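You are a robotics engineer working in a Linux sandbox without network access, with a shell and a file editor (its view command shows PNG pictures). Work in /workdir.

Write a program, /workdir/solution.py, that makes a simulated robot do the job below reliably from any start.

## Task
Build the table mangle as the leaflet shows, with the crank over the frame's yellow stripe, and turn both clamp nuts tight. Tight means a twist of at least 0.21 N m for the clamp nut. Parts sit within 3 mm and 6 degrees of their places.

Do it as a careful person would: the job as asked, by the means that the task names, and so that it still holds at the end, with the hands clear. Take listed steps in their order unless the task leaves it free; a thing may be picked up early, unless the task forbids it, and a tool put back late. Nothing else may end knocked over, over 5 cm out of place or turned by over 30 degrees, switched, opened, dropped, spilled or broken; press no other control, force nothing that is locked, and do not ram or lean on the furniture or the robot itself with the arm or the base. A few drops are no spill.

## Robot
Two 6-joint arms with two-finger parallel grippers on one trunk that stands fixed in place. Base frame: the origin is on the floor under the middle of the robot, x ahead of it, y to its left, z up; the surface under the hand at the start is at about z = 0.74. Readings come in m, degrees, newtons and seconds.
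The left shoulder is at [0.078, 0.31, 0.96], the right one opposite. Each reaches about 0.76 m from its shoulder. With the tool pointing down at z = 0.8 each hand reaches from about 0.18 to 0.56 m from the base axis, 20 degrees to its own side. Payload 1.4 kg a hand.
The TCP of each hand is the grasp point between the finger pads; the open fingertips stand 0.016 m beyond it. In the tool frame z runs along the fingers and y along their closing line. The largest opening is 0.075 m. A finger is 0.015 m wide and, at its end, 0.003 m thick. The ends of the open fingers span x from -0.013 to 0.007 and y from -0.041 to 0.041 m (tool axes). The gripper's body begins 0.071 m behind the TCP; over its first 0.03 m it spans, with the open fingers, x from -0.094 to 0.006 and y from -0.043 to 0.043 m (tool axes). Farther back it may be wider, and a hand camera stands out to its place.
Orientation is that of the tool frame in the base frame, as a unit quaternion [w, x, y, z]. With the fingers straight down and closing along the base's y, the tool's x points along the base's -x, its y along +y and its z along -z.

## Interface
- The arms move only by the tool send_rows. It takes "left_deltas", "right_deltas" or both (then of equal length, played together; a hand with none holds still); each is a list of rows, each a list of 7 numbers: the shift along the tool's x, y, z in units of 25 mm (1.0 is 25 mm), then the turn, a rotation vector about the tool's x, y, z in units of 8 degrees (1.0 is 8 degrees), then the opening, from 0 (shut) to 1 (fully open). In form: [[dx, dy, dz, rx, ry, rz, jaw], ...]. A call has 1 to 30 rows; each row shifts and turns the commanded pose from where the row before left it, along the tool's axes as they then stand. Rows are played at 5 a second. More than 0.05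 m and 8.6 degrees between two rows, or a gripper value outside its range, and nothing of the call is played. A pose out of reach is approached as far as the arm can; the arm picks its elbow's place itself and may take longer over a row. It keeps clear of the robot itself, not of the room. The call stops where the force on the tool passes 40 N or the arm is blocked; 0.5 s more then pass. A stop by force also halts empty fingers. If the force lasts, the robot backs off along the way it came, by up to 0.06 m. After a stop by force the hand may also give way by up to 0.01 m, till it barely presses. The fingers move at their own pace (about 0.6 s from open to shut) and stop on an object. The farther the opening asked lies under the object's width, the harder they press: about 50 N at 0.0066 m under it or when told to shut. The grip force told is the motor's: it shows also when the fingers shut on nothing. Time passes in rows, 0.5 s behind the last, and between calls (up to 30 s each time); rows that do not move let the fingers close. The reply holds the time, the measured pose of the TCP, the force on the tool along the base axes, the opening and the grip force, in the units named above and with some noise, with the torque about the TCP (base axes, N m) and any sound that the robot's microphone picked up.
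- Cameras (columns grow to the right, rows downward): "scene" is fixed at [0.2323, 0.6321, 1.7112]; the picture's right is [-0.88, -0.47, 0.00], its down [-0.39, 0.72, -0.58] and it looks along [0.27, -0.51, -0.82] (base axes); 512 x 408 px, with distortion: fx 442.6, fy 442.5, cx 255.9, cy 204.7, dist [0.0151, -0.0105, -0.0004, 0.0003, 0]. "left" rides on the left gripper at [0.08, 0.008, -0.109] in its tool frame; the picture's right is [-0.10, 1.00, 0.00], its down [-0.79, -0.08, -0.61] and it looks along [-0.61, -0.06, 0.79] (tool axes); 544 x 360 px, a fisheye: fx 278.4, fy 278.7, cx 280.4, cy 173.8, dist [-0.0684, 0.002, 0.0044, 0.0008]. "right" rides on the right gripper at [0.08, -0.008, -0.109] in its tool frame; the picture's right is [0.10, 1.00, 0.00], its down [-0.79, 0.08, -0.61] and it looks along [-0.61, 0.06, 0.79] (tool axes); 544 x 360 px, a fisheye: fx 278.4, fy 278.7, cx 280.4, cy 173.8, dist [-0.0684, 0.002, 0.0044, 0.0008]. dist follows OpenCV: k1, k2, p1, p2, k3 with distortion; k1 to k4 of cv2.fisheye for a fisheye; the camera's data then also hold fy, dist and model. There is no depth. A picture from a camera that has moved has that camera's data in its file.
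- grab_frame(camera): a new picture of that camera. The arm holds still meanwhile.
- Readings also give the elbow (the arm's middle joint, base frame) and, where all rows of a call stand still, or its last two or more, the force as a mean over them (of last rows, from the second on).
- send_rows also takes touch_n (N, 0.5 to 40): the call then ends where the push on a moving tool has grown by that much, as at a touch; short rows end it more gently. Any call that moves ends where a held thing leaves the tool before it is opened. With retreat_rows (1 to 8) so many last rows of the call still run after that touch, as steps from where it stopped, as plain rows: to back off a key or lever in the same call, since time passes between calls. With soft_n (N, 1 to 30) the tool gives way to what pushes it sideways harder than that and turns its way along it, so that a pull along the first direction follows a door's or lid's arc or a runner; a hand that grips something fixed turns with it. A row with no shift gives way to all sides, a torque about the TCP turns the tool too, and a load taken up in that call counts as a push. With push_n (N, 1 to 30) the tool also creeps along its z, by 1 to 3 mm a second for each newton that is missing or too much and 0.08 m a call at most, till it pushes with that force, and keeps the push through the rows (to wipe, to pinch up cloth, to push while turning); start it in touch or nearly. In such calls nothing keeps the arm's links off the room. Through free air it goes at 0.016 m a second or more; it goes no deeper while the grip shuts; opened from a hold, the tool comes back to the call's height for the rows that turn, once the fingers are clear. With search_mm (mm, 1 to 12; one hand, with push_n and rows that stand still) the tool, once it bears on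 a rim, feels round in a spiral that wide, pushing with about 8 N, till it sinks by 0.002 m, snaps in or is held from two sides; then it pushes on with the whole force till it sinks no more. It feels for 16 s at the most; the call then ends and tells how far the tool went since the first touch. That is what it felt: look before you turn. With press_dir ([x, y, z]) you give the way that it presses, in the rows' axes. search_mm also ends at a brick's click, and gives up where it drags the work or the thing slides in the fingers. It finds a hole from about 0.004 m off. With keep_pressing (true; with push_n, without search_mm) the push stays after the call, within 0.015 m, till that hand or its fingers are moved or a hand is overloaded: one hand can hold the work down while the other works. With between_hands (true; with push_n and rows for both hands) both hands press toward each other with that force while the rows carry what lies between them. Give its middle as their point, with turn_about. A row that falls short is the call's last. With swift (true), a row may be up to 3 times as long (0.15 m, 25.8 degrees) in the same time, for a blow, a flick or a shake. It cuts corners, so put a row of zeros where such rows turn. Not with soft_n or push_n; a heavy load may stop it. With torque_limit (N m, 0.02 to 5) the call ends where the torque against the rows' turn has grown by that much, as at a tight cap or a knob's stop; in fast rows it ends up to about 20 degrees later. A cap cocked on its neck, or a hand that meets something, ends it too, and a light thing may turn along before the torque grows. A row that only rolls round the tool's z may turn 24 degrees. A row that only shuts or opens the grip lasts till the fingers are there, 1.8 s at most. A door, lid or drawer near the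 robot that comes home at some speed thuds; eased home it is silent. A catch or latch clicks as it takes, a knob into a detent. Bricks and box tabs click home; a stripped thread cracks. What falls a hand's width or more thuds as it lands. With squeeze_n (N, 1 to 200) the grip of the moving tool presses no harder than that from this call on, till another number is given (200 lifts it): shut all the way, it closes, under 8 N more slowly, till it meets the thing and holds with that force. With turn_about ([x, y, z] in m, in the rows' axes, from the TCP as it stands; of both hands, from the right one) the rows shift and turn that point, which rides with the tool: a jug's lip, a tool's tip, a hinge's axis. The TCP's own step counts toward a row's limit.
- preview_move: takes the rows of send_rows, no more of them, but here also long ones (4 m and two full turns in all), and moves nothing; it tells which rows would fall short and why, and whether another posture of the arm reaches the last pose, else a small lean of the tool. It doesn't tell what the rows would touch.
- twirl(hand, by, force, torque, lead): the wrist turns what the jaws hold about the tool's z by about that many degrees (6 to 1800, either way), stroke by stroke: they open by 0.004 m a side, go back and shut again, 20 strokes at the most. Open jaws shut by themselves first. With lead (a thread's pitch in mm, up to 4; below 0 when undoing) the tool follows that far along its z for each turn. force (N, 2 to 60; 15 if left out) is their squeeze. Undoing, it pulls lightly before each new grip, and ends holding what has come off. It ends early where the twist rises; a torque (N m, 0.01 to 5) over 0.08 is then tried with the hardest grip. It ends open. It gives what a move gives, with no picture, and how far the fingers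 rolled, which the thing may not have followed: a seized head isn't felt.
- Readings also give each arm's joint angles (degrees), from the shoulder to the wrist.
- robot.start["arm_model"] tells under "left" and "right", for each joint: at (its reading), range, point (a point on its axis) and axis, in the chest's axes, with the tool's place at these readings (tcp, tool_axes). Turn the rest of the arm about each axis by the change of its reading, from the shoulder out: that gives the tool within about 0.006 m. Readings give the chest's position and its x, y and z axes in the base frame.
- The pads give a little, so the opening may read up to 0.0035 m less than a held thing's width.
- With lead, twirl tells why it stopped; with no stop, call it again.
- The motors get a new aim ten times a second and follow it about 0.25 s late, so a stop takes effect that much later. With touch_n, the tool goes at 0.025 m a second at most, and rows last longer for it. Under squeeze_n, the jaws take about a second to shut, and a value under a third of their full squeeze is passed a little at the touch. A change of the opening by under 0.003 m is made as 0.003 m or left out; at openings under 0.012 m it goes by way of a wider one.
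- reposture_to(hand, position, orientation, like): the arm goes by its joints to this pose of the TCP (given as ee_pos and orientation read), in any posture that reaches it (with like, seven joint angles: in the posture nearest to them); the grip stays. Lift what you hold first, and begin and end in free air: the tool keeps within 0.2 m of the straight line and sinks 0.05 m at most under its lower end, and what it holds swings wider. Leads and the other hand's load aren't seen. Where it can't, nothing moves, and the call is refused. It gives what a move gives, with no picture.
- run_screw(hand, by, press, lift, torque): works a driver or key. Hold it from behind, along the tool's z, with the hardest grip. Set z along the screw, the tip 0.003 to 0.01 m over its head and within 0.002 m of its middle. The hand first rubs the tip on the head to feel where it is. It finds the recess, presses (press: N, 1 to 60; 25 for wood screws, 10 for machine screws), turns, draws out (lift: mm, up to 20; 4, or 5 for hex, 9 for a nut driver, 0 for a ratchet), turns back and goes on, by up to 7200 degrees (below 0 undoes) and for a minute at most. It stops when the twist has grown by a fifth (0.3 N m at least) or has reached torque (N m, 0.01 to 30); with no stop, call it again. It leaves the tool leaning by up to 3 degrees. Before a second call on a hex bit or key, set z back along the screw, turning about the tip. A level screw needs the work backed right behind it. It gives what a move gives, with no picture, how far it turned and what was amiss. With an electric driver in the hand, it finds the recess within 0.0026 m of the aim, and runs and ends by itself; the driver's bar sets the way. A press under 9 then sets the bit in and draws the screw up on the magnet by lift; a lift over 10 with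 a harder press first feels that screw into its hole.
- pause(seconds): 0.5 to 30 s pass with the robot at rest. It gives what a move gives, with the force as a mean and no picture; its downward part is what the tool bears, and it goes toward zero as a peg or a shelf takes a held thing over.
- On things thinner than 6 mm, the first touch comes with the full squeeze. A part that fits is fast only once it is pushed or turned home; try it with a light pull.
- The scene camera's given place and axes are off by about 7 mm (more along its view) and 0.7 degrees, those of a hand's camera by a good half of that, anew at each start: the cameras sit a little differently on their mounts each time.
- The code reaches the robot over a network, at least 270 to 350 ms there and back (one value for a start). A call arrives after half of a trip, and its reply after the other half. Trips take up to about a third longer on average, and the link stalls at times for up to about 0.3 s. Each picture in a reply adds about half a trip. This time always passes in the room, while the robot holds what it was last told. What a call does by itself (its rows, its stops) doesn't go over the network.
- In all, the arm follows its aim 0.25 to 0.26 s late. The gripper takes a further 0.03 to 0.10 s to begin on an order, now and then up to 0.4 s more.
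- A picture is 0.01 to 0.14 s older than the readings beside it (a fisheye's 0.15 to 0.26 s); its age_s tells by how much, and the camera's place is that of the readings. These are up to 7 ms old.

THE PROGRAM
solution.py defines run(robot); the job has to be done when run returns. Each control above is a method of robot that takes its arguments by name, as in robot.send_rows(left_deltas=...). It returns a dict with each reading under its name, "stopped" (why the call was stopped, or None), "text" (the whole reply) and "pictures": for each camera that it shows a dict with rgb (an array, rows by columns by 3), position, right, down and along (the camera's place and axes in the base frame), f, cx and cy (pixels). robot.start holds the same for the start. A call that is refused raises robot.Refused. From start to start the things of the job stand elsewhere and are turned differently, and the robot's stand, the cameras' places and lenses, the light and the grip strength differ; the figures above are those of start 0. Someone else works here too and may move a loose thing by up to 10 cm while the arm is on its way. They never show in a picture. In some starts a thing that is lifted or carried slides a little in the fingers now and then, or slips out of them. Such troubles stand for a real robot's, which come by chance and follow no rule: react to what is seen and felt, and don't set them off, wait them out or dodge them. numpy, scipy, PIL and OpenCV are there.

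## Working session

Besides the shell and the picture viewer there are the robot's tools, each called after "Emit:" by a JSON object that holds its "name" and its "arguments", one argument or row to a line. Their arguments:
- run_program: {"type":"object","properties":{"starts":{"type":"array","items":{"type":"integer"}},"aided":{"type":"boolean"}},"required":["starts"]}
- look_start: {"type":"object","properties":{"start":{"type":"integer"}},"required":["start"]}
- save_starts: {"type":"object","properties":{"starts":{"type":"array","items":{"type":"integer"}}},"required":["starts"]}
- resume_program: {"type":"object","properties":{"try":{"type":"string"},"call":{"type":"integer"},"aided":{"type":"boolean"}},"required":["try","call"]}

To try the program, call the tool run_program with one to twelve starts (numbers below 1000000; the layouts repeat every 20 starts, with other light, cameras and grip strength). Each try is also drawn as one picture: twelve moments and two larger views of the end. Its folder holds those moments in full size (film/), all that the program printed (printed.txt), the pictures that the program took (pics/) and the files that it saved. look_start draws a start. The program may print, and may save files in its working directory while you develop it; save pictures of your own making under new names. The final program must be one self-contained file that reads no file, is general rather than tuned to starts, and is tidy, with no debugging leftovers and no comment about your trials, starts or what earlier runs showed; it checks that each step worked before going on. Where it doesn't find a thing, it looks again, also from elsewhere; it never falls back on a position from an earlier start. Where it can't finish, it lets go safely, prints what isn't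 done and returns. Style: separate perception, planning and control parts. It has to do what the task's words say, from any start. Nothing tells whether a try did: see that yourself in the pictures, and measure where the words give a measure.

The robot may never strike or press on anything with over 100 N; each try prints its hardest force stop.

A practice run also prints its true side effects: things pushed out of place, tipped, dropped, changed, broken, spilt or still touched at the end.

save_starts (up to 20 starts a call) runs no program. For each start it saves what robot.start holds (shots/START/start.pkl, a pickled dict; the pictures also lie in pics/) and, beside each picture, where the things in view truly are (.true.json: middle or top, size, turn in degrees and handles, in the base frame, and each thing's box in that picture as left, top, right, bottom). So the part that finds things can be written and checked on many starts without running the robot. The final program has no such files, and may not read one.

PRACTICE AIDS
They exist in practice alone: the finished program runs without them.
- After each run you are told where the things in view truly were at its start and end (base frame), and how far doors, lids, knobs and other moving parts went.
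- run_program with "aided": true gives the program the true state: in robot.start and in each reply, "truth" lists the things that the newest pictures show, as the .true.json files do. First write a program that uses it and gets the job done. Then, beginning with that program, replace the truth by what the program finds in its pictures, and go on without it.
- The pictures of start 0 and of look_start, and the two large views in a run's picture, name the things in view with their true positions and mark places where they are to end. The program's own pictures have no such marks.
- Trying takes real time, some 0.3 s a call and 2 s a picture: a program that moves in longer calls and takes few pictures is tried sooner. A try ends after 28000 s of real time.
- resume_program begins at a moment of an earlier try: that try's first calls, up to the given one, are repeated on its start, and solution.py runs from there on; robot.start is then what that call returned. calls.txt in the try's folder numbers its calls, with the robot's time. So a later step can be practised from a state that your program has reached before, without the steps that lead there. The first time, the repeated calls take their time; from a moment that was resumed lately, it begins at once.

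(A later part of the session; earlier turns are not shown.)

```bash
cd /workdir && sed -n 330,610p src/j_job.py
```

```text
        self.lean_on(arm, shift(*-7 * MM * inward) @ H, -3 * inward)
        self.drive.relax(arm)
        arm.held = None
        self.drive.set_jaws({arm: FULL_OPENING})
        pan.put(self.frame, pan.seat, lying(PAN, pan.seat, 1.5, 1))
        self.rise(arm, 0.04)

    def insert(self, arm, transfer):
        """Lowers the part into its seat. If a long one catches, the other hand comes to watch."""
        part, kind = arm.held, arm.held.kind
        above, watcher = shift(z=transfer.site.rise) @ transfer.leave, None
        self.travel(arm, above, settle=True)
        for attempt in range(4):
            if attempt and not kind.small and self.turn_to(self.other(arm), part, skip=attempt - 1):
                watcher = self.other(arm)
            if self.feel_in(arm, self.bring_over(arm, transfer, watcher)):
                self.check_held(arm, watcher)
                sideways, height = self.offset_from_seat(part)
                if sideways < 3.5 * MM and height < 3 * MM:
                    return self.let_go(arm, self.frame, transfer.site.rise + 0.015)
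            self.frame.loosen(lying(FRAME, self.frame.T, 0.5, 0.2))
            self.drive.move(arm, dithered(arm.line(above, 0.004)), settle=True)
        raise Setback(f"a {kind.name} doesn't go in")

    def confirm(self, arm, part):
        """Sees that a part which was let go sits in its seat. Otherwise it counts as loose again."""
        wider, seen = in_own_axes(part.kind, np.eye(3), spread(4, 4)), False
        for skip in (None, 0, 5):
            if skip is None or self.turn_to(arm, part, skip):
                seen = self.sight.spot(self.sight.look(arm), part, wider)
                if seen and max(self.offset_from_seat(part)) < 3.3 * MM:
                    return
                part.loosen(wider / 16)
        part.hand_over(None, np.zeros((6, 6)))
        part.lost = not seen
        raise Setback(f"a {part.kind.name} doesn't sit in its place")

    # ---- the nuts ---------------------------------------------------------------------

    def round_nut(self, arm, nut, tilt, yaws, push=0.0):
        """Orders that take the tool through these yaws on a nut, which keeps to its stud."""
        centre = apply(self.frame.pose(), [*nut.seat[:2, 3], max(nut.T[2, 3], NUT_HOME) + 4.5 * MM])
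        return [arm.order_for(arm.aim(hold_at(centre, tilt, yaw)), -push * UP) for yaw in yaws]

    def grip_nut(self, arm, nut, tilt, yaws, squeeze):
        """Swings the open fingers through the yaws and shuts them on the nut."""
        orders = self.round_nut(arm, nut, tilt, yaws)
        self.drive.bear(arm, orders + fading(orders[-1], 4, 2.0))
        self.drive.set_jaws({arm: 0.0}, squeeze_n=squeeze)
        if abs(arm.opening - NUT.width) > 3 * MM:
            raise Setback("the fingers didn't close on a clamp nut")

    def leave_nut(self, arm):
        self.drive.relax(arm)
        self.drive.set_jaws({arm: NUT.width + PLAY_TO_TAKE})

    def wrench(self, arm, nut, tilt, yaws, idle):
        """Turns the gripped nut on by small steps. Returns the last yaw and whether it is tight."""
        yaw, twists = yaws[0], [0.0, 0.0]
        while yaw > yaws[-1] and min(twists[-2:]) < TIGHT:
            step = 15 if max(twists[-2:]) < 0.08 else np.clip((TIGHT - twists[-1]) / 0.03, 2, 8)
            yaw = max(yaw - step, yaws[-1])
            self.drive.bear(arm, self.round_nut(arm, nut, tilt, [yaw] * 2, push=1))
            twists.append(self.drive.twist(arm) - idle)
        return yaw, min(twists[-2:]) >= TIGHT

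    def tighten(self, nut):
        """Runs a nut down its stud with a light grip, and pulls it tight with a hard one."""
        centre = apply(self.frame.pose(), [*nut.seat[:2, 3], NUT_HOME + 4.5 * MM])
        arm, tilt, yaws = max(((arm, tilt, stroke(arm, centre, tilt, self.room(nut)))
                               for tilt in (20, 30, 12) for arm in self.arms), key=lambda way: min(len(way[2]), 22))
        if len(yaws) < 8:
            raise Setback("no room to turn a clamp nut")
        self.withdraw(self.other(arm))
        arm.jaw = NUT.width + PLAY_TO_TAKE
        self.travel(arm, hold_at(centre + 0.03 * UP, tilt, yaws[0]), settle=True)
        self.see_nut(arm, nut)
        self.drive.move(arm, arm.line(hold_at(centre + (nut.T[2, 3] - NUT_HOME) * UP, tilt, yaws[0]), 0.006))
        yaw, idle, tight = yaws[0], [0.04], False
        for count in range(1, 12 * 48 // len(yaws)):
            running = nut.T[2, 3] > NUT_HOME + 1.3 * MM and idle[-1] < 0.15
            self.grip_nut(arm, nut, tilt, [back for back in yaws[::-1] if back >= yaw], 18 if running else 200)
            if running:
                self.drive.bear(arm, self.round_nut(arm, nut, tilt, yaws[:1] + yaws + yaws[-1:], push=2.5))
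                yaw, idle = yaws[-1], idle + [self.drive.twist(arm)]
            else:
                yaw, tight = self.wrench(arm, nut, tilt, yaws, np.clip(np.median(idle), 0.02, 0.1))
                idle.append(0.04)
            self.leave_nut(arm)
            nut.T = shift(z=-NUT_PITCH * (yaws[0] - yaw) / 360) @ nut.T
            if tight:
                break
            if count % 5 == 0:
                self.see_nut(arm, nut)
        self.rise(arm, 0.03)
        self.see_nut(arm, nut)
        if not tight or nut.T[2, 3] > NUT_HOME + 3 * MM:
            raise Setback("a clamp nut doesn't run down and get tight")
        nut.tight = True

    def see_nut(self, arm, nut):
        nut.loosen(in_own_axes(NUT, np.eye(3), spread(np.array([0.3, 0.3, 1.0]), 0.3)))
        self.sight.spot(self.sight.look(arm), nut)

    # ---- the frame --------------------------------------------------------------------

    def pull(self, pull):
        """Slides the frame by its wings."""
        arms = list(pull.grips)
        for arm in self.arms:
            self.withdraw(arm)
        for arm, G in pull.grips.items():
            arm.jaw = WING_PLAY
            self.travel(arm, shift(z=HOVER) @ self.frame.pose() @ G, settle=True)
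            self.sight.look(arm)
            self.mind_frame(misses=1 if gap(self.frame.pose(), pull.poses[0])[0] < 0.015 else 0)
            self.drive.move(arm, arm.line(self.frame.pose() @ G, 0.008), settle=True)
        self.drive.set_jaws({arm: 0.0 for arm in arms}, squeeze_n=200)
        if all(abs(arm.opening - 0.0135) < 4 * MM for arm in arms):
            self.haul(pull)
        self.drive.set_jaws({arm: WING_PLAY for arm in arms})
        for arm in arms:
            self.rise(arm, HOVER)
        for arm in arms:
            self.sight.look(arm)
        self.check_frame()

    def haul(self, pull):
        """Pulls back and upward, so that the force passes near the soft joints of the wrists."""
        grips = {arm: inv(self.frame.pose()) @ arm.hand.pose() for arm in pull.grips}
        poses = [T for a, b in zip(pull.poses, pull.poses[1:]) for T in (blend(a, b, 0.5), b)]
        orders = {}
        for arm, G in grips.items():
            ahead = unit(np.gradient([(F @ G)[:3, 3] for F in poses], axis=0))
            qs = [arm.order_for(arm.aim(F @ G), HAUL_FORCE * (way + 0.7 * UP)) for F, way in zip(poses, ahead)]
            orders[arm] = list(np.linspace(arm.order, qs[0], 8)[1:]) + qs + [qs[-1]] * 3
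        self.drive.play(orders)
        self.drive.relax(*grips)
        guesses = [arm.hand.pose() @ inv(G) for arm, G in grips.items()]
        T = blend(guesses[0], guesses[-1], 0.5)
        T = pose(rz(heading(T)), (*T[:2, 3], self.frame.T[2, 3]))
        self.frame.put(None, T, lying(FRAME, T, 6, 3))

    def carry(self, part, transfer):
        self.take(part, transfer)
        self.set_down(transfer.rig, transfer)
        part.tried.pop()

    def clear_the_way(self, pulls, parts):
        """Puts small parts where the frame won't pass and from where they can go straight in.

        Returns a part that is in the way and can't be moved, if there is one."""
        F = pulls[-1].poses[-1] if pulls else self.frame.pose()
        swept = [(FRAME.shape, T) for pull in pulls for T in pull.poses] + [(CRANK_ROOM, F)]
        spare = Ground.distances(~Ground.footprint(swept))
        self.share_out_seats(F)
        for part in sorted(parts, key=lambda part: part.pose()[0, 3]):
            kind, built = part.kind, self.seat_room(part.kind, F)
            later = self.room(part).plus(built.obstacles + [(CRANK_ROOM, F)])
            seat = seat_site(kind, F, part.seat, built)
            straight = direct(self.arms, Site(kind, part.pose(), later), seat)
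            in_the_way = Ground.lookup(spare, part.pose()[:2, 3]) < kind.shape.radius + 0.01
            if in_the_way or not straight or straight.cost > 8:
                source = Site(kind, part.pose(), self.room(part), tried=part.tried)
                route = plan_route(self.arms, source, [seat], later, swept)
                if in_the_way and not route:
                    return part
                for transfer in route[:-1] if route else ():
                    self.carry(part, transfer)
        return None

    def place_frame(self):
        movable = self.parts(BLOCK, SPRING, NUT)
        for _ in range(8):
            pulls = plan_pulls(self.arms, self.frame.pose(), self.room(self.frame, *movable))
            stuck = self.clear_the_way(pulls, movable)
            if stuck:
                movable.remove(stuck)
            elif pulls:
                self.pull(pulls[0])
            else:
                return

    # ---- the steps --------------------------------------------------------------------

    def fit_part(self, part):
        kind = part.kind
        for _ in range(4):
            F = self.frame.pose()
            seat = seat_site(kind, F, part.seat, self.seat_room(kind, F), part.tried)
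            source = Site(kind, part.pose(), self.room(part), tried=part.tried)
            if separation(*part.body, *self.frame.body, 0.01) < 4 * MM:
                source.needs = seat.needs
            route = plan_route(self.arms, source, [seat])
            if not route:
                break
            if len(route) == 1:
                arm = route[0].rig
                self.take(part, route[0])
                (self.lay_in if kind is PAN else self.insert)(arm, route[0])
                return self.confirm(arm, part)
            self.carry(part, route[0])
        raise Setback(f"no way to bring a {kind.name}")

    def empty_hands(self):
        for arm in self.arms:
            if arm.held and not arm.holds():
                arm.held.put(None, arm.held.pose(), spread(50, 30))
                arm.held.lost, arm.held = True, None
            if arm.held:
                self.put_aside(arm)
            elif arm.jaw == 0:
                self.drive.relax(arm)
                self.drive.set_jaws({arm: arm.opening + PLAY_TO_TAKE})

    def next_step(self):
        """Does what comes next on the leaflet. Returns False once nothing is left."""
        self.empty_hands()
        if self.sight.missing():
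            self.survey()
            if self.sight.missing():
                raise Setback("not found: " + ", ".join(thing.kind.name for thing in self.sight.missing()))
        if self.sight.frame_misses:
            self.check_frame()
        if not self.frame_placed:
            self.place_frame()
            self.frame_placed = True
        loose, slack = self.loose(), [nut for nut in self.parts(NUT) if not nut.tight]
        if loose:
            self.fit_part(loose[0])
        elif slack:
            self.tighten(slack[0])
        return bool(loose or slack)

    def build(self):
        """Returns what went wrong if the job has to be given up, else None."""
        in_a_row = 0
        while True:
            try:
                if not self.next_step():
                    return None
                in_a_row = 0
            except Setback as setback:
                in_a_row += 1
                if in_a_row == PATIENCE:
                    return setback

    def stand_clear(self):
        """Leaves what the hands hold, if need be on what is right below, and takes them away."""
        with contextlib.suppress(Setback):
            self.empty_hands()
        for arm in self.arms:
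            with contextlib.suppress(Setback):
                if arm.held:
                    H = arm.hand.pose()
                    height = apply(arm.held.pose(), arm.held.kind.shape.corners)[:, 2].min() - TABLE
                    self.drive.play({arm: [arm.order_for(q) for q in arm.line(shift(z=-height) @ H, 0.005)]}, touch_n=8)
                    self.let_go(arm, None, HOVER)
        for arm in self.arms:
            with contextlib.suppress(Setback):
                self.withdraw(arm)

    def left_undone(self):
        return ([f"a {part.kind.name} isn't fitted" for part in self.loose()] +
                ["a clamp nut isn't tight" for nut in self.parts(NUT) if not nut.tight])


def run(robot):
    job = Job(robot)
    trouble = job.build()
    job.stand_clear()
    if trouble:
        print(f"Given up, since {trouble}. Not done: {'; '.join(job.left_undone())}.")
    else:
        print("The mangle is built and both clamp nuts are tight.")
```

```bash
cd /workdir && cat src/h_planning.py
```

```text
# ======================================================================================
# Planning: free room and paths
# ======================================================================================

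def separation(a, A, b, B, most):
    """A lower bound of the distance between two shapes at their poses, up to `most`."""
    T = inv(B) @ A
    middle = apply(T, a.middle)
    if np.linalg.norm(middle - np.clip(middle, b.low, b.high)) > a.radius + most:
        return most
    return min(b.distance(apply(T, a.probes), most), a.distance(apply(inv(T), b.probes), most))


def hand_bodies(side, H, opening):
    return [(shape, H) for shape in hand_shape(side, round(opening / MM))]


def arm_bodies(rig, q, opening):
    return hand_bodies(rig.side, rig.tool_at(q), opening) + [(FOREARM_SHAPE, links(rig.side, q)[2])]


class Room:
    """What is in the way: shapes at their poses, the table, and tall things of unknown shape."""

    def __init__(self, ground, obstacles):
        self.ground, self.obstacles = ground, list(obstacles)

    def plus(self, obstacles):
        return Room(self.ground, self.obstacles + list(obstacles))

    def clearance(self, movers, most, need=-1.0):
        """The least distance from the movers to anything; the search ends below `need`."""
        for shape, T in movers:
            points = apply(T, shape.corners)
            most = min(most, points[:, 2].min() - TABLE + 3 * MM, self.ground.from_tall(points))
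            if shape is not FOREARM_SHAPE:
                most = separation(shape, T, TRUNK_SHAPE, np.eye(4), most)
            for other, place in self.obstacles:
                if most < need:
                    return most
                most = separation(shape, T, other, place, max(most, 0)) if most > 0 else min(
                    most, separation(shape, T, other, place, 0))
        return most


FREE = 0.02
Path = collections.namedtuple("Path", "out across into spare")


def straight_out(rig, q, clearance, least):
    """The roomiest straight line from q into free air: its joint angles and their clearances."""
    H, best = rig.tool_at(q), (math.inf, None, None)
    behind, inward = unit((H[:3, 0] - H[:3, 2]) * [1, 1, 0]), unit((arm_base(rig.side) - H[:3, 3]) * [1, 1, 0])
    for direction in (UP, -H[:3, 2], behind, behind + UP, 0.3 * inward + UP, inward + UP, UP - 0.3 * inward,
                      0.4 * UP + H[:3, 1], 0.4 * UP - H[:3, 1]):
        qs, spares = [q], [clearance(q, FREE + 2 * MM, -1)]
        while len(qs) < 26 and spares[-1] >= least:
            qs.append(rig.joints_for(shift(*0.008 * len(qs) * unit(direction)) @ H))
            cost = np.sum(1 / (np.maximum(spares, 0) + 3 * MM) ** 2)
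            if joint_room(qs[-1]) < 2 or cost > best[0]:
                break
            spares.append(clearance(qs[-1], FREE + 2 * MM, least))
            if spares[-1] > FREE + MM:
                best = (cost, qs, spares)
                break
    return best[1:]


def winding_out(rig, q, clearance, least):
    """The same for a way that takes each step toward more room."""
    random, qs, spares = np.random.default_rng(0), [q], [clearance(q, FREE + 2 * MM, -1)]
    for _ in range(40):
        H, steps = rig.tool_at(qs[-1]), []
        for direction in unit(random.normal(size=(16, 3)) + 0.7 * UP):
            step = rig.joints_for(shift(*0.006 * direction) @ H @ pose(rot(0.015 * random.normal(size=3))))
            spare = clearance(step, FREE + 2 * MM, least) if joint_room(step) > 2 else -1
            if spare >= least:
                steps.append((spare + MM * direction[2] + 0.1 * MM * min(joint_room(step), 15), step, spare))
        if steps:
            _, step, spare = max(steps, key=lambda way: way[0])
            qs.append(step)
            spares.append(spare)
            if spare > FREE + MM:
                return qs, spares
    return None, None


def way_out(rig, q, clearance):
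    """Joint angles that lead from q into free air, and the least clearance on the way."""
    at_first = clearance(q, FREE + 2 * MM, -1)
    if at_first > FREE + MM:
        return [q], FREE
    for search in (straight_out, winding_out):
        qs, spares = search(rig, q, clearance, min(at_first - MM, 4 * MM))
        if qs:
            return qs, min(spares)
    return None, None


def way_across(rig, start, goal, clearance):
    """Joint angles that join two poses in free air, by way of raised poses where need be."""
    def length(a, b):
        return np.linalg.norm((a - b) * [8, 8, 8, 4, 4, 3]) * MM

    def passable(a, b):
        shares = np.linspace(0, 1, int(length(a, b) / 0.015) + 3)[1:-1]
        return all(clearance(a + share * (b - a), FREE, FREE - 2 * MM) >= FREE - 2 * MM
                   for share in shares[np.argsort(np.arange(len(shares)) % 5, kind="stable")])

    random, nodes, known = np.random.default_rng(0), [start, goal], {}
    for batch in (0, 16, 30, 60, 100):
        for _ in range(batch):
            share = np.clip(random.uniform(-0.3, 1.3), 0, 1)
            T = forward(rig.side, start + share * (goal - start) + random.normal(size=6) * [5, 0, 0, 0, 4, 8] * batch / 30)
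            inward = unit((arm_base(rig.side) - T[:3, 3]) * [1, 1, 0])
            lean = rot(np.cross(UP, inward) * random.uniform(0, 0.4) * random.integers(2))
            place = T[:3, 3] + inward * random.uniform(-0.02, 0.12) + UP * random.uniform(0, 1.08 - min(T[2, 3], 1.04))
            q = inverse(rig.side, pose(lean @ T[:3, :3], place))
            if joint_room(q) > 4 and clearance(q, 1.3 * FREE, 1.2 * FREE) >= 1.2 * FREE:
                nodes.append(q)
        cost = np.array([[length(a, b) ** 1.1 + 0.03 if known.get((i, j), True) else 0
                          for j, b in enumerate(nodes)] for i, a in enumerate(nodes)])
        for _ in range(6 * len(nodes)):
            before = dijkstra(cost, indices=0, return_predecessors=True)[1]
            if before[1] < 0:
                break
            way = [1]
            while way[0] != 0:
                way.insert(0, before[way[0]])
            for i, j in zip(way, way[1:]):
                if (i, j) not in known:
                    known[i, j] = known[j, i] = passable(nodes[i], nodes[j])
                if not known[i, j]:
                    cost[i, j] = cost[j, i] = 0
                    break
            else:
                return [nodes[i] for i in way]
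    return None


def plan_path(rig, room, goal, opening, load=None):
    """A way from where the arm is to the goal, or None. load: a shape and its pose in the hand."""
    def clearance(q, most, need):
        movers = arm_bodies(rig, q, opening)
        return room.clearance(movers + ([(load[0], movers[0][1] @ load[1])] if load else []), most, need)

    (out, _), (into, spare) = way_out(rig, rig.joints.q, clearance), way_out(rig, goal, clearance)
    across = out and into and way_across(rig, out[-1], into[-1], clearance)
    return across and Path(out[1:], across, into[-2::-1], spare)


def vantages(rig, shape, T, room):
    """Poses of the tool from which its camera sees much of a shape, the best first."""
    middle, points = apply(T, shape.middle), apply(T, shape.probes[::len(shape.probes) // 150 + 1])
    x, y, _ = middle - arm_base(rig.side)
    views = []
    for turn, tilt, distance in itertools.product((0, 35, -35, 70, -70), (-15, 5, 25, 45), (0.2, 0.27, 0.35, 0.45)):
        R = tool_axes(math.degrees(math.atan2(y, x)) + turn, tilt)
        eye = middle - distance * R @ ry(-18) @ UP
        H = pose(R, eye - R @ rig.mount[:3, 3])
        q = rig.joints_for(H)
        if joint_room(q) > 8 and room.clearance(arm_bodies(rig, q, rig.opening), 0.04, 0.04) >= 0.04:
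            nearness = cast([(other, shift(*-eye) @ place) for other, place in room.obstacles], unit(points - eye))[0]
            seen = np.mean(nearness * (np.linalg.norm(points - eye, axis=1) - 2 * MM) < 1)
            views.append((seen - abs(distance - 1.8 * shape.radius) - abs(turn) / 2000 - abs(tilt - 5) / 500, H))
    return [H for _, H in sorted(views, key=lambda view: -view[0])]


def stroke(rig, centre, tilt, room):
    """The longest clockwise turn of the tool round a nut, as a list of yaws."""
    def possible(yaw):
        qs = [rig.joints_for(hold_at(centre + rise * UP, tilt, yaw)) for rise in (0.01, 0, 0.03)]
        return (min(map(joint_room, qs)) > 7
                and room.clearance(arm_bodies(rig, qs[0], NUT.width + PLAY_TO_TAKE), 0.01, 0.008) >= 0.008)

    runs = itertools.groupby(np.arange(225, -225, -7.5), possible)
    return max((list(run) for reached, run in runs if reached), key=len, default=[])


# ======================================================================================
# Planning: which hand takes a part how, and where it is set down on the way
# ======================================================================================

PLAY_TO_TAKE, PLAY_TO_LEAVE = 16 * MM, 5 * MM
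HOVER = 45 * MM
PAN_EDGE, PAN_LEAN = 24.3 * MM, 27
Transfer = collections.namedtuple("Transfer", "cost rig hold take leave site")


def upright(kind, T):
    """The pose of a thing with a roller's turn about its axis left out."""
    if kind.spin != 0:
        return T
    across = unit(np.cross(UP, T[:3, 0]))
    return pose(np.c_[T[:3, 0], across, np.cross(T[:3, 0], across)], T[:3, 3])


@functools.cache
def variants(kind):
    """Turns that leave a part the same, each with a cost."""
    flips = range(0, 360, 15) if kind.spin == 2 else (0, 180) if kind.reversible else (0,)
    leans = (0, 12, -12, 25, -25) if kind.spin == 0 else (0,)
    return [(abs(lean) / 15, pose(rz(flip) @ rx(lean))) for flip in flips for lean in leans]


def hold_at(point, tilt, yaw=0.0):
    """The tool's pose with its fingertips at the height of the point and their pads over it."""
    pads = (5.5 * math.cos(math.radians(tilt)) + 7 * math.sin(math.radians(tilt))) * MM
    return pose(tool_axes(yaw, tilt), point + pads * UP) @ shift(MM, 0, -10 * MM)


@functools.cache
def holds(kind):
    """The tool's poses on a part, each with a cost."""
    return [(0.4 * rank, pose(rz(flip)) @ hold_at(np.array([slide * MM, 0, kind.tip + depth * MM]), tilt))
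            for rank, (tilt, slide, depth) in enumerate(kind.styles)
            for flip in ((0,) if kind.reversible else (0, 180))]


def strain(rig, poses):
    """A cost that grows as the poses come near the limits of the arm."""
    spare = math.inf
    for H in poses:
        spare = min(spare, joint_room(rig.joints_for(H)))
        if spare < 7:
            return math.inf
    return (22 / spare) ** 2


class Site:
    """A pose of a part at which a hand comes down on it, or with it, from a height.

    needs: the clearances of fingers and camera; tried: the arms and holds that have gone wrong before."""

    def __init__(self, kind, T, room, rise=HOVER, play=PLAY_TO_TAKE, needs=(3 * MM, 1.5 * MM), tried=()):
        self.kind, self.T, self.room = kind, T, room
        self.rise, self.play, self.needs = rise, play, needs
        self.tried, self.known = tried, {}

    def best(self, rig, hold):
        """The cost and the tool's pose of the best way for this arm with that hold."""
        if (rig, hold) not in self.known:
            cost, H = self.search(rig, holds(self.kind)[hold][1])
            self.known[rig, hold] = cost + 2 * self.tried.count((rig, hold)), H
        return self.known[rig, hold]

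    def search(self, rig, hold):
        best, ways = (math.inf, None), []
        if np.linalg.norm(self.T[:3, 3] - arm_base(rig.side)) > 0.8:
            return best
        for cost, turn in variants(self.kind):
            H = upright(self.kind, self.T) @ turn @ hold
            cost += strain(rig, [shift(z=self.rise) @ H, H])
            if cost < math.inf:
                ways.append((cost + (rig.joints_for(H)[5] / 120) ** 2, H))
        for cost, H in sorted(ways, key=lambda way: way[0]):
            if cost < best[0]:
                best = min(best, (cost + self.tightness(rig, H), H), key=lambda way: way[0])
        return best

    def tightness(self, rig, H):
        """A cost that grows as the hand, its camera or the forearm come near something."""
        hands, cameras = zip(*(hand_bodies(rig.side, shift(z=height) @ H, self.kind.width + self.play)
                               for height in np.linspace(0, self.rise, int(self.rise / 0.025) + 2)))
        forearm, cost = [(FOREARM_SHAPE, links(rig.side, rig.joints_for(H))[2])], 0
        for movers, need in zip((hands, cameras, forearm), (*self.needs, 8 * MM)):
            spare = self.room.clearance(movers, need + 6 * MM, need) - need
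            if spare < 0:
                return math.inf
            cost += 3 * (1 - spare / (6 * MM)) ** 2
        return cost

    def rigs(self, rigs):
        return [rig for rig in rigs if any(self.best(rig, k)[1] is not None for k in range(len(holds(self.kind))))]


def seat_site(kind, frame, seat, room, tried=()):
    """The pan goes in near edge first, which keeps the camera beside the posts."""
    T, rise = frame @ seat, kind.entry - seat[2, 3] + 8 * MM
    if kind is PAN:
        near = -np.sign(frame[0, 1])
        T = T @ shift(y=near * PAN_EDGE) @ pose(rx(-near * PAN_LEAN)) @ shift(y=-near * PAN_EDGE)
    need = {BOARD: -8 * MM, PAN: -3 * MM}.get(kind, -1.5 * MM)
    return Site(kind, T, room, rise, PLAY_TO_LEAVE, (need, 4 * MM), tried)


def direct(rigs, source, target):
    """The best single transfer between two sites, or None."""
    best = None
    for (k, (cost, _)), rig in itertools.product(enumerate(holds(source.kind)), rigs):
        first, second = sorted((source, target), key=lambda site: -len(site.known))
        if cost + first.best(rig, k)[0] < (best.cost if best else math.inf):
            cost += first.best(rig, k)[0] + second.best(rig, k)[0]
            if cost < (best.cost if best else math.inf):
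                best = Transfer(cost, rig, k, source.best(rig, k)[1], target.best(rig, k)[1], target)
    return best


def free_spots(kind, room, keep_off=()):
    """Poses in which a part could lie on the table, clear of everything."""
    spare = room.ground.spare(room.obstacles + list(keep_off))
    places = np.mgrid[0.2:0.66:0.025, -0.65:0.66:0.025].reshape(2, -1).T
    yaws = (0,) if kind.spin == 2 else range(0, 180 if kind.reversible else 360, 45 if kind.small else 15)
    outline = kind.shape.probes[::max(1, len(kind.shape.probes) // 120)]
    spots = []
    for yaw in yaws:
        for roll in ((78, -78) if kind is CRANK_ROLLER else (0,)):
            points = places[:, None] + (outline @ (rz(yaw) @ rx(roll)).T)[:, :2]
            free = room.ground.lookup(spare, points).min(1) > (0.022 if kind.small else 0.018)
            spots += [pose(rz(yaw), (*place, TABLE + kind.level)) for place in places[free] if roll >= 0]
    return spots


def ranked(spots, givers, takers, near):
    """Spots in the order in which both sets of arms are likely to reach them with ease."""
    def stretch(T, rigs):
        return min(abs(np.linalg.norm((T[:3, 3] - arm_base(rig.side))[:2]) - 0.34) for rig in rigs)

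    random = np.random.default_rng(0)
    return sorted(spots, key=lambda T: stretch(T, givers) ** 2 + stretch(T, takers) ** 2
                  + 0.01 * np.linalg.norm(T[:3, 3] - near) + 0.002 * random.random())


def way_down(rig, kind, hold, room, near):
    """A transfer that leaves a part, held like this, on the table; or None."""
    ways = []
    for T in ranked(free_spots(kind, room), [rig], [rig], near)[:300]:
        site = Site(kind, T, room, play=PLAY_TO_LEAVE, needs=(-2 * MM, 0.0))
        cost, H = site.best(rig, hold)
        ways += [] if H is None else [Transfer(cost, rig, hold, None, H, site)]
        if len(ways) >= 5:
            break
    return min(ways, key=lambda way: way.cost, default=None)


def by_way_of(rigs, source, targets, room, spots, patience=150):
    """The best two transfers by way of one of the spots, or None."""
    givers, takers = source.rigs(rigs), [rig for target in targets for rig in target.rigs(rigs)]
    ways = []
    if givers and takers:
        for T in ranked(spots, givers, takers, source.T[:3, 3])[:patience]:
            spot = Site(source.kind, T, room)
            first = direct(givers, source, spot)
            ways += [[first, last] for last in (first and direct(takers, spot, t) for t in targets) if last]
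            if len(ways) >= 8:
                break
    return min(ways, key=lambda way: way[0].cost + way[1].cost, default=None)


def plan_route(rigs, source, targets, later=None, keep_off=()):
    """Transfers that bring a part to one of the targets, or None.

    With `later`, the room as it will be by then, the last one starts from a spot off `keep_off`."""
    kind, room = source.kind, source.room
    ways = [] if later else [[way] for way in (direct(rigs, source, target) for target in targets) if way]
    best = min(ways, key=lambda way: way[0].cost, default=None)
    if best and best[0].cost < 12:
        return best
    later = later or room
    spots = free_spots(kind, later, keep_off)
    way = by_way_of(rigs, source, targets, later, spots)
    if way and (not best or way[0].cost + way[1].cost + 5 < best[0].cost):
        return way
    if best or not source.rigs(rigs):
        return best
    takers = [rig for target in targets for rig in target.rigs(rigs)]
    for T in ranked(free_spots(kind, room), source.rigs(rigs), takers or rigs, source.T[:3, 3])[:40]:
        first = direct(rigs, source, Site(kind, T, room))
        way = first and by_way_of(rigs, first.site, targets, later, spots, patience=25)
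        if way:
            return [first, *way]
    return None


# ======================================================================================
# Planning: sliding the frame to where both arms reach all of it
# ======================================================================================

Pull = collections.namedtuple("Pull", "grips poses")
FRAME_RIM = FRAME.shape.probes[FRAME.shape.probes[:, 2] < 6 * MM][::3]
CRANK_ROOM = Shape([box((133, 185), (-60, 60), (15, 140), "bulk")], spacing=8)
WING_PLAY = 42 * MM


def slide(start, end):
    distance, angle = gap(start, end)
    return [blend(start, end, share) for share in np.linspace(0, 1, int(distance / 0.02 + angle / 6) + 2)]


def awkwardness(F):
    """How hard the seats are to reach with the frame there; under 4 all are easy."""
    x, y = F[:2, 3]
    return (max(x - 0.41, 0) / 0.022) ** 2 + (y / 0.04) ** 2 + (wrap(heading(F) - 90, 180) / 9) ** 2


def wing_grips(rig, poses, room):
    """For each end of the frame the best grip on a wing that this arm can keep through the poses."""
    grips = {}
    for (end, side), tilt in itertools.product(QUARTERS, (45, 35, 55)):
        G = hold_at(np.array([end * 110, side * 58, 62]) * MM, tilt, -90 * side)
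        raised = [shift(z=HOVER) @ F @ G for F in (poses[0], poses[-1])]
        cost = strain(rig, raised + [F @ G for F in poses]) + abs(tilt - 45) / 20
        if cost < grips.get(end, (math.inf,))[0]:
            beyond = shift(*0.025 * unit((poses[-1] @ G - poses[0] @ G)[:3, 3])) @ poses[-1]
            movers = [body for F in (*poses[::2], beyond) for body in hand_bodies(rig.side, F @ G, WING_PLAY)]
            if room.clearance(movers, 0.011, 0.01) >= 0.01:
                grips[end] = (cost, G)
    return grips


def plan_pulls(rigs, F, room):
    """Pulls, by both hands or by one, that bring the frame to the best free place."""
    spare = room.ground.spare(room.obstacles)
    clear = Ground.distances(~Ground.footprint(room.obstacles))

    def fits(poses, need):
        rims = [apply(T, FRAME_RIM) for T in poses]
        need = min(need, Ground.lookup(spare, rims[0]).min())
        return all(Ground.lookup(spare, rim).min() >= need for rim in rims[1:])

    def rating(T):
        distance, angle = gap(F, T)
        crowded = max(0, 0.03 - Ground.lookup(clear, apply(T, np.vstack([FRAME_RIM, CRANK_ROOM.probes]))).min())
        return awkwardness(T) + 8 * distance + angle / 40 + (crowded / 0.018) ** 2

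    def two_handed(poses):
        left, right = (wing_grips(rig, poses, room) for rig in rigs)
        end = 1 if poses[-1][1, 0] > 0 else -1
        if end in left and -end in right:
            return Pull(dict(zip(rigs, (left[end][1], right[-end][1]))), poses)
        return None

    def pivots(start):
        """One hand on a wing turns the frame about its far foot."""
        for rig, angle in itertools.product(rigs, (45, -45, 25, -25, 12, -12)):
            for end, (_, G) in wing_grips(rig, [start], room).items():
                foot = shift(*-0.145 * unit(G[:2, 3]))
                poses = [start @ foot @ pose(rz(a)) @ inv(foot) for a in np.linspace(0, angle, 8)]
                if strain(rig, [shift(z=HOVER) @ T @ G for T in poses]) < math.inf and fits(poses, 0.012):
                    yield Pull({rig: G}, poses)

    square = 90 + 180 * round((heading(F) - 90) / 180)
    goals = [pose(rz(square + turn), (x, y, TABLE)) for x in np.arange(0.425, 0.6, 0.01)
             for y in np.arange(-0.15, 0.151, 0.015) for turn in (0, 7, -7, 14, -14)]
    goals = sorted((T for T in goals if Ground.lookup(spare, apply(T, FRAME_RIM)).min() >= 0.012), key=rating)
    goals = [T for T in goals[:150] if rating(T) < rating(F) - 1]
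    pulls = []
    while goals and len(pulls) < 4:
        start = pulls[-1].poses[-1] if pulls else F
        open_goals = (T for T in goals if rating(T) < rating(goals[0]) + 3 and fits(slide(start, T), 0.012))
        for goal in itertools.islice(open_goals, 4):
            pull = two_handed(slide(start, goal))
            if pull:
                return pulls + [pull]
        pull = min(pivots(start), default=None,
                   key=lambda pull: np.linalg.norm(apply(pull.poses[-1], FRAME_RIM) - apply(goals[0], FRAME_RIM)))
        if not pull:
            break
        pulls.append(pull)
    return pulls
```

```bash
cd /workdir && cat src/f_belief.py src/i_control.py
```

```text
# ======================================================================================
# Perception: one Kalman filter over the arms' errors and the poses of all things
# ======================================================================================

class Belief:
    """The joint covariance of its members, each of which has six unknowns."""

    SIZE = 6 * 28

    def __init__(self):
        self.cov = np.zeros((self.SIZE, self.SIZE))
        self.members = []

    def enrol(self, member, cov):
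        at = slice(6 * len(self.members), 6 * len(self.members) + 6)
        self.members.append(member)
        self.cov[at, at] = cov
        return at

    @contextlib.contextmanager
    def on_trial(self):
        """What is learnt within is forgotten again."""
        cov, states = self.cov.copy(), [dict(vars(member)) for member in self.members]
        yield
        self.cov = cov
        for member, state in zip(self.members, states):
            vars(member).update(state)

    def rewrite(self, at, J, noise):
        """The unknowns `at` become J times all unknowns, plus noise."""
        rows = J @ self.cov
        self.cov[at], self.cov[:, at] = rows, rows.T
        self.cov[at, at] = rows @ J.T + noise

    def learn(self, camera, thing, fit):
        """Takes in a fit of the thing in a picture of that camera."""
        damp = np.linalg.inv(np.eye(6) + fit.curvature @ spread(0.15, 0.07))
        H, g, total = damp @ fit.curvature, damp @ fit.slope, np.zeros(self.SIZE)
        for _ in range(3):
            T, J = thing.seen_from(camera)
            gain = self.cov @ J.T @ np.linalg.inv(np.eye(6) + H @ J @ self.cov @ J.T)
            step = gain @ (g - H @ (unscrew(inv(fit.T) @ T) - J @ total)) - total
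            total += step
            for member in self.members:
                member.nudge(step[member.at])
        self.cov -= gain @ H @ J @ self.cov
        self.cov = (self.cov + self.cov.T) / 2


class Joints:
    """An arm's joint readings q, and the offsets by which the true angles differ from them."""

    def __init__(self, belief, side):
        self.side, self.q, self.offsets = side, JOINT_REST.copy(), np.zeros(6)
        self.at = belief.enrol(self, np.diag(np.radians([1.2, 0.8, 0.9, 4, 2, 3]) ** 2))
        self.stand = Body(belief, None, np.eye(4), np.zeros((6, 6)))
        # Over the middle of the work the readings are right in place, though not in turn.
        middle = pose(DOWN, (0.4, 0.3 * SIDES[side], 0.95))
        J, A = np.zeros((6, Belief.SIZE)), adjoint(pose(None, middle[:3, 3]))
        J[:3, self.at] = -joint_twists(side, inverse(side, middle), middle[:3, 3])[:3]
        belief.rewrite(self.stand.at, J, A @ spread(np.array([5, 3, 3]), np.array([0.3, 0.8, 0.1])) @ A.T)

    def nudge(self, x):
        self.offsets = self.offsets + np.degrees(x)

    def pose(self, q=None):
        return self.stand.T @ forward(self.side, (self.q if q is None else q) + self.offsets)

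    def sway(self):
        J = self.stand.sway()
        J[:, self.at] = adjoint(self.stand.T) @ joint_twists(self.side, self.q + self.offsets)
        return J


class Body:
    """Something with an uncertain pose T on its parent (None for the robot's base)."""

    def __init__(self, belief, parent, T, cov):
        self.belief, self.parent, self.T = belief, parent, T
        self.at = belief.enrol(self, cov)

    def nudge(self, x):
        self.T = self.T @ screw(x)

    def pose(self):
        return self.parent.pose() @ self.T if self.parent else self.T

    def sway(self):
        """How the body moves in the base frame with each unknown."""
        J = self.parent.sway() if self.parent else np.zeros((6, Belief.SIZE))
        J[:, self.at] = adjoint(self.pose())
        return J

    def seen_from(self, other):
        """The pose in the other's frame, and how it moves (in own axes) with each unknown."""
        T = self.pose()
        return inv(other.pose()) @ T, adjoint(inv(T)) @ (self.sway() - other.sway())

    def doubt(self, other):
        J = self.seen_from(other)[1]
        return J @ self.belief.cov @ J.T

    def put(self, parent, T, cov):
        """Forgets what was known: the body is at about T on this parent."""
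        self.parent, self.T = parent, T
        self.belief.rewrite(self.at, np.zeros((6, Belief.SIZE)), cov)

    def hand_over(self, parent, noise, keep=np.eye(6)):
        """The body stays where it is but rides on a new parent; `keep` picks what is still known."""
        self.T, J = self.seen_from(parent)
        self.parent = parent
        self.belief.rewrite(self.at, keep @ J, noise)

    def loosen(self, noise):
        self.belief.cov[self.at, self.at] += noise


class Rig:
    """Where one hand and its camera truly are, given the arm's readings."""

    PLAY = spread(1.0, 0.2)

    def __init__(self, belief, side, reading):
        self.side = side
        self.joints = Joints(belief, side)
        self.hand = Body(belief, self.joints, np.eye(4), self.PLAY)
        self.mount = inv(self.tool_reading(reading)) @ Picture(reading["pictures"][side]).T
        self.camera = Body(belief, self.hand, self.mount, spread(np.array([2.5, 2.5, 4.5]), 0.3))
        self.read(reading)

    def tool_reading(self, reading):
        w, *xyz = reading[self.side + "_orientation"]
        return pose(Rotation.from_quat([*xyz, w]).as_matrix(), reading[self.side + "_ee_pos"])

    def read(self, reading):
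        self.opening = reading[self.side + "_finger_gap"]
        self.follow(self.tool_reading(reading))

    def follow(self, T):
        """Takes the tool's pose as read. The play of the links changes as the arm moves."""
        distance, angle = gap(forward(self.side, self.joints.q), T)
        q = inverse(self.side, T)
        self.joints.q = self.joints.q if q is None else q
        if distance > 0.5 * MM or angle > 0.3:
            keep = math.exp(-(distance + 2 * MM * angle + 3 * MM) / 0.2)
            J = np.zeros((6, Belief.SIZE))
            J[:, self.hand.at] = keep * np.eye(6)
            self.hand.T = screw(keep * unscrew(self.hand.T))
            self.hand.belief.rewrite(self.hand.at, J, (1 - keep ** 2) * self.PLAY)

    def tool_at(self, q):
        return self.joints.pose(q) @ self.hand.T

    def joints_for(self, T):
        """The readings at which the tool truly is at T, or None."""
        q = inverse(self.side, inv(self.joints.stand.T) @ T @ inv(self.hand.T))
        return None if q is None else q - self.joints.offsets

    @property
    def shape(self):
        return hand_shape(self.side, round(self.opening / MM * 2) / 2)[0]


class Thing(Body):
    """A thing of the job. It rides on the base, on a hand, or on the frame once it is fitted."""

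    def __init__(self, belief, kind):
        super().__init__(belief, None, np.eye(4), np.zeros((6, 6)))
        self.kind, self.seat, self.lost, self.tight = kind, None, True, False
        self.tried = []

    @property
    def body(self):
        return self.kind.shape, self.pose()


def lying(kind, T, millimetres, degrees):
    """The covariance of a thing's pose where it lies on something level."""
    tilt = 0.3 * degrees if kind is BAR else 0.02 if kind is FRAME else 0.3
    cov = spread(np.array([millimetres, millimetres, 0.1 if kind is FRAME else 0.4 if kind.small else 1.5]),
                 np.array([tilt, tilt, degrees]))
    if kind is CRANK_ROLLER:
        cov[3:, 3:] += np.outer(T[:3, 0], T[:3, 0]) * np.radians(degrees) ** 2
    return in_own_axes(kind, T[:3, :3].T, cov)


def somewhere_near(kind, slack):
    """The covariance of the first guess at a pose, with that slack (mm) in its height."""
    along, across, turn = {FRAME: (12, 12, 4), RACK: (12, 12, 3), ROLLER_REST: (12, 12, 3)}.get(
        kind, (4, 4, 8) if kind.small else (7, 4, 2))
    tilt = 0.3 if kind.small else 0.6 * slack
    return in_own_axes(kind, np.eye(3), spread(np.array([along, across, slack]),
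                                               np.array([8 if kind is CRANK_ROLLER else tilt, tilt, turn])))


def in_own_axes(kind, R, cov):
    """Turns a covariance by R, and leaves out a turn that doesn't show."""
    A = adjoint(pose(R))
    if kind.spin is not None and kind is not CRANK_ROLLER:
        A[3 + kind.spin] = 0
    return A @ cov @ A.T


# ======================================================================================
# Control: soft joints with friction, driven through rows
# ======================================================================================

STIFFNESS = np.array([75, 75, 75, 9.5, 9.5, 9.5])
DEAD_BAND = np.array([0.35, 0.55, 0.55, 0.4, 0.4, 0.4])
DITHER = DEAD_BAND * [1, 1, -1, 1, -1, 1]
FULL_OPENING = 0.075


class Setback(Exception):
    """Something didn't go as planned; the step is tried again from what is known now."""


class Arm(Rig):
    """An arm with the joint angles that it was last ordered to, and what it holds."""

    def __init__(self, belief, side, reading):
        super().__init__(belief, side, reading)
        self.order, self.jaw = self.joints.q.copy(), self.opening
        self.held = self.hold = None

    def order_for(self, q, force=(0, 0, 0), bearing=1.0):
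        """The order under which the arm stands at q, bears its load and exerts the force."""
        H = forward(self.side, q)
        torque = joint_twists(self.side, q, H[:3, 3])[:3].T @ force
        if self.held:
            middle = (H @ self.held.T)[:3, 3]
            torque += joint_twists(self.side, q, middle)[2] * self.held.kind.weight * bearing
        return q + np.degrees(torque / STIFFNESS)

    def holds(self):
        return abs(self.opening - self.held.kind.width) < 6 * MM

    def aim(self, H):
        q = self.joints_for(H)
        if joint_room(q) < 0.5:
            raise Setback("a pose is out of reach")
        return q

    def line(self, H, step, start=None):
        """Joint angles along the straight line to a pose."""
        start = self.hand.pose() if start is None else start
        distance, angle = gap(start, H)
        shares = np.linspace(0, 1, int((distance + 4 * MM * angle) / step) + 2)[1:]
        return [self.aim(blend(start, H, share)) for share in shares]

    def rows(self, orders):
        poses = [forward(self.side, q) for q in (self.order, *orders)]
        steps = [inv(a) @ b for a, b in zip(poses, poses[1:])]
        return [[*map(float, np.r_[T[:3, 3] / 0.025, np.degrees(rotvec(T[:3, :3])) / 8,
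                                   np.clip(self.jaw / FULL_OPENING, 0, 1)])] for T in steps]

    def in_steps(self, orders):
        """The orders, with more between those that lie too far apart for one row."""
        fine = []
        for a, b in zip([self.order, *orders], orders):
            distance, angle = gap(forward(self.side, a), forward(self.side, b))
            fine += list(np.linspace(a, b, int(max(distance / 0.044, angle / 7.8)) + 2)[1:])
        return fine


def paced(side, path):
    """Joint angles, one for each row, that start and end a path gently."""
    fine = np.vstack([np.linspace(a, b, 12, endpoint=False) for a, b in zip(path, path[1:])] + [path[-1]])
    poses = [forward(side, q) for q in fine]
    rows = np.cumsum([0] + [max(*np.divide(gap(a, b), (0.03, 5.5)), 1e-6) for a, b in zip(poses, poses[1:])])
    time = np.linspace(0, 1, int(rows[-1]) + 3)[1:]
    along = rows[-1] * (time - 0.35 * np.sin(2 * np.pi * time) / (2 * np.pi))
    return list(np.array([np.interp(along, rows, angles) for angles in fine.T]).T)


def dithered(orders, size=1.5):
    """A fine tremble keeps the joints from sticking."""
    return [q + DITHER * a * (-1) ** n for n, (q, a) in enumerate(zip(orders, np.ones(len(orders)) * size))]


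def fading(q, rows=14, size=2.6):
    return dithered([q] * rows, np.linspace(size, 0.8, rows)) + [q]


class Drive:
    """Sends orders to the arms and keeps their readings."""

    def __init__(self, robot, arms):
        self.robot, self.arms, self.reply = robot, arms, robot.start

    def play(self, orders, **options):
        """Plays lists of orders of equal length, one for each moving arm. Returns why it stopped."""
        if len(orders) == 1:
            orders = {arm: arm.in_steps(qs) for arm, qs in orders.items()}
        for first in range(0, len(next(iter(orders.values()))), 30):
            batch = {arm: qs[first:first + 30] for arm, qs in orders.items()}
            rows = {arm.side + "_deltas": arm.rows(qs) for arm, qs in batch.items()}
            try:
                self.reply = self.robot.send_rows(**rows, **options)
            except self.robot.Refused as refusal:
                raise Setback(f"a move was refused: {refusal}") from refusal
            for arm in self.arms:
                arm.read(self.reply)
            stopped = self.reply["stopped"] or ("out of reach" in self.reply["text"] and "out of reach")
            for arm, qs in batch.items():
                arm.order = arm.joints.q.copy() if stopped else qs[-1]
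            if stopped:
                return stopped
        return None

    def bear(self, arm, orders):
        """Plays orders that nothing should stop."""
        stopped = self.play({arm: orders})
        if stopped:
            raise Setback(f"the {arm.side} arm was stopped: {stopped}")

    def move(self, arm, qs, settle=False):
        """Moves through free air. Where the arm comes to rest also shows what its order truly is."""
        orders = [arm.order_for(q) for q in qs]
        self.bear(arm, orders + (fading(orders[-1]) if settle else []))
        lead = arm.order - arm.order_for(arm.joints.q)
        arm.order = arm.order - (0.75 * lead if settle else lead - np.clip(lead, -1.5 * DEAD_BAND, 1.5 * DEAD_BAND))

    def follow(self, arm, path, settle=False):
        """Goes along a path, and steadies the arm before a narrow end of it."""
        qs = dithered(path.out, 1.0) + paced(arm.side, path.across)
        if path.spare < 0.012:
            self.move(arm, qs, settle=True)
            qs = []
        self.move(arm, qs + dithered(path.into, 1.0), settle)

    def align(self, arm, H, points, tolerance, tries=4):
        """Brings the tool to H, till these points of it lie within the tolerance of their places.

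        Returns whether it had to move."""
        for moves in range(tries):
            miss = (apply(arm.hand.pose(), points) - apply(H, points)) * [1, 1, 0.4]
            if np.linalg.norm(miss, axis=1).max() < tolerance * (1 + 0.15 * moves):
                return moves > 0
            self.move(arm, arm.line(H, 0.008), settle=True)
        return True

    def twist(self, arm):
        """The torque with which the hand turns clockwise, seen from above."""
        return self.reply[arm.side + "_wrist_torque"][2]

    def set_jaws(self, openings, **options):
        for arm, opening in openings.items():
            arm.jaw = opening
        self.play({arm: [arm.order] * 3 for arm in openings}, **options)

    def relax(self, *arms):
        """Takes the strain off arms that grip something which stands by itself."""
        self.play({arm: list(np.linspace(arm.order, arm.order_for(arm.joints.q, bearing=0), 6)[1:]) for arm in arms})
```

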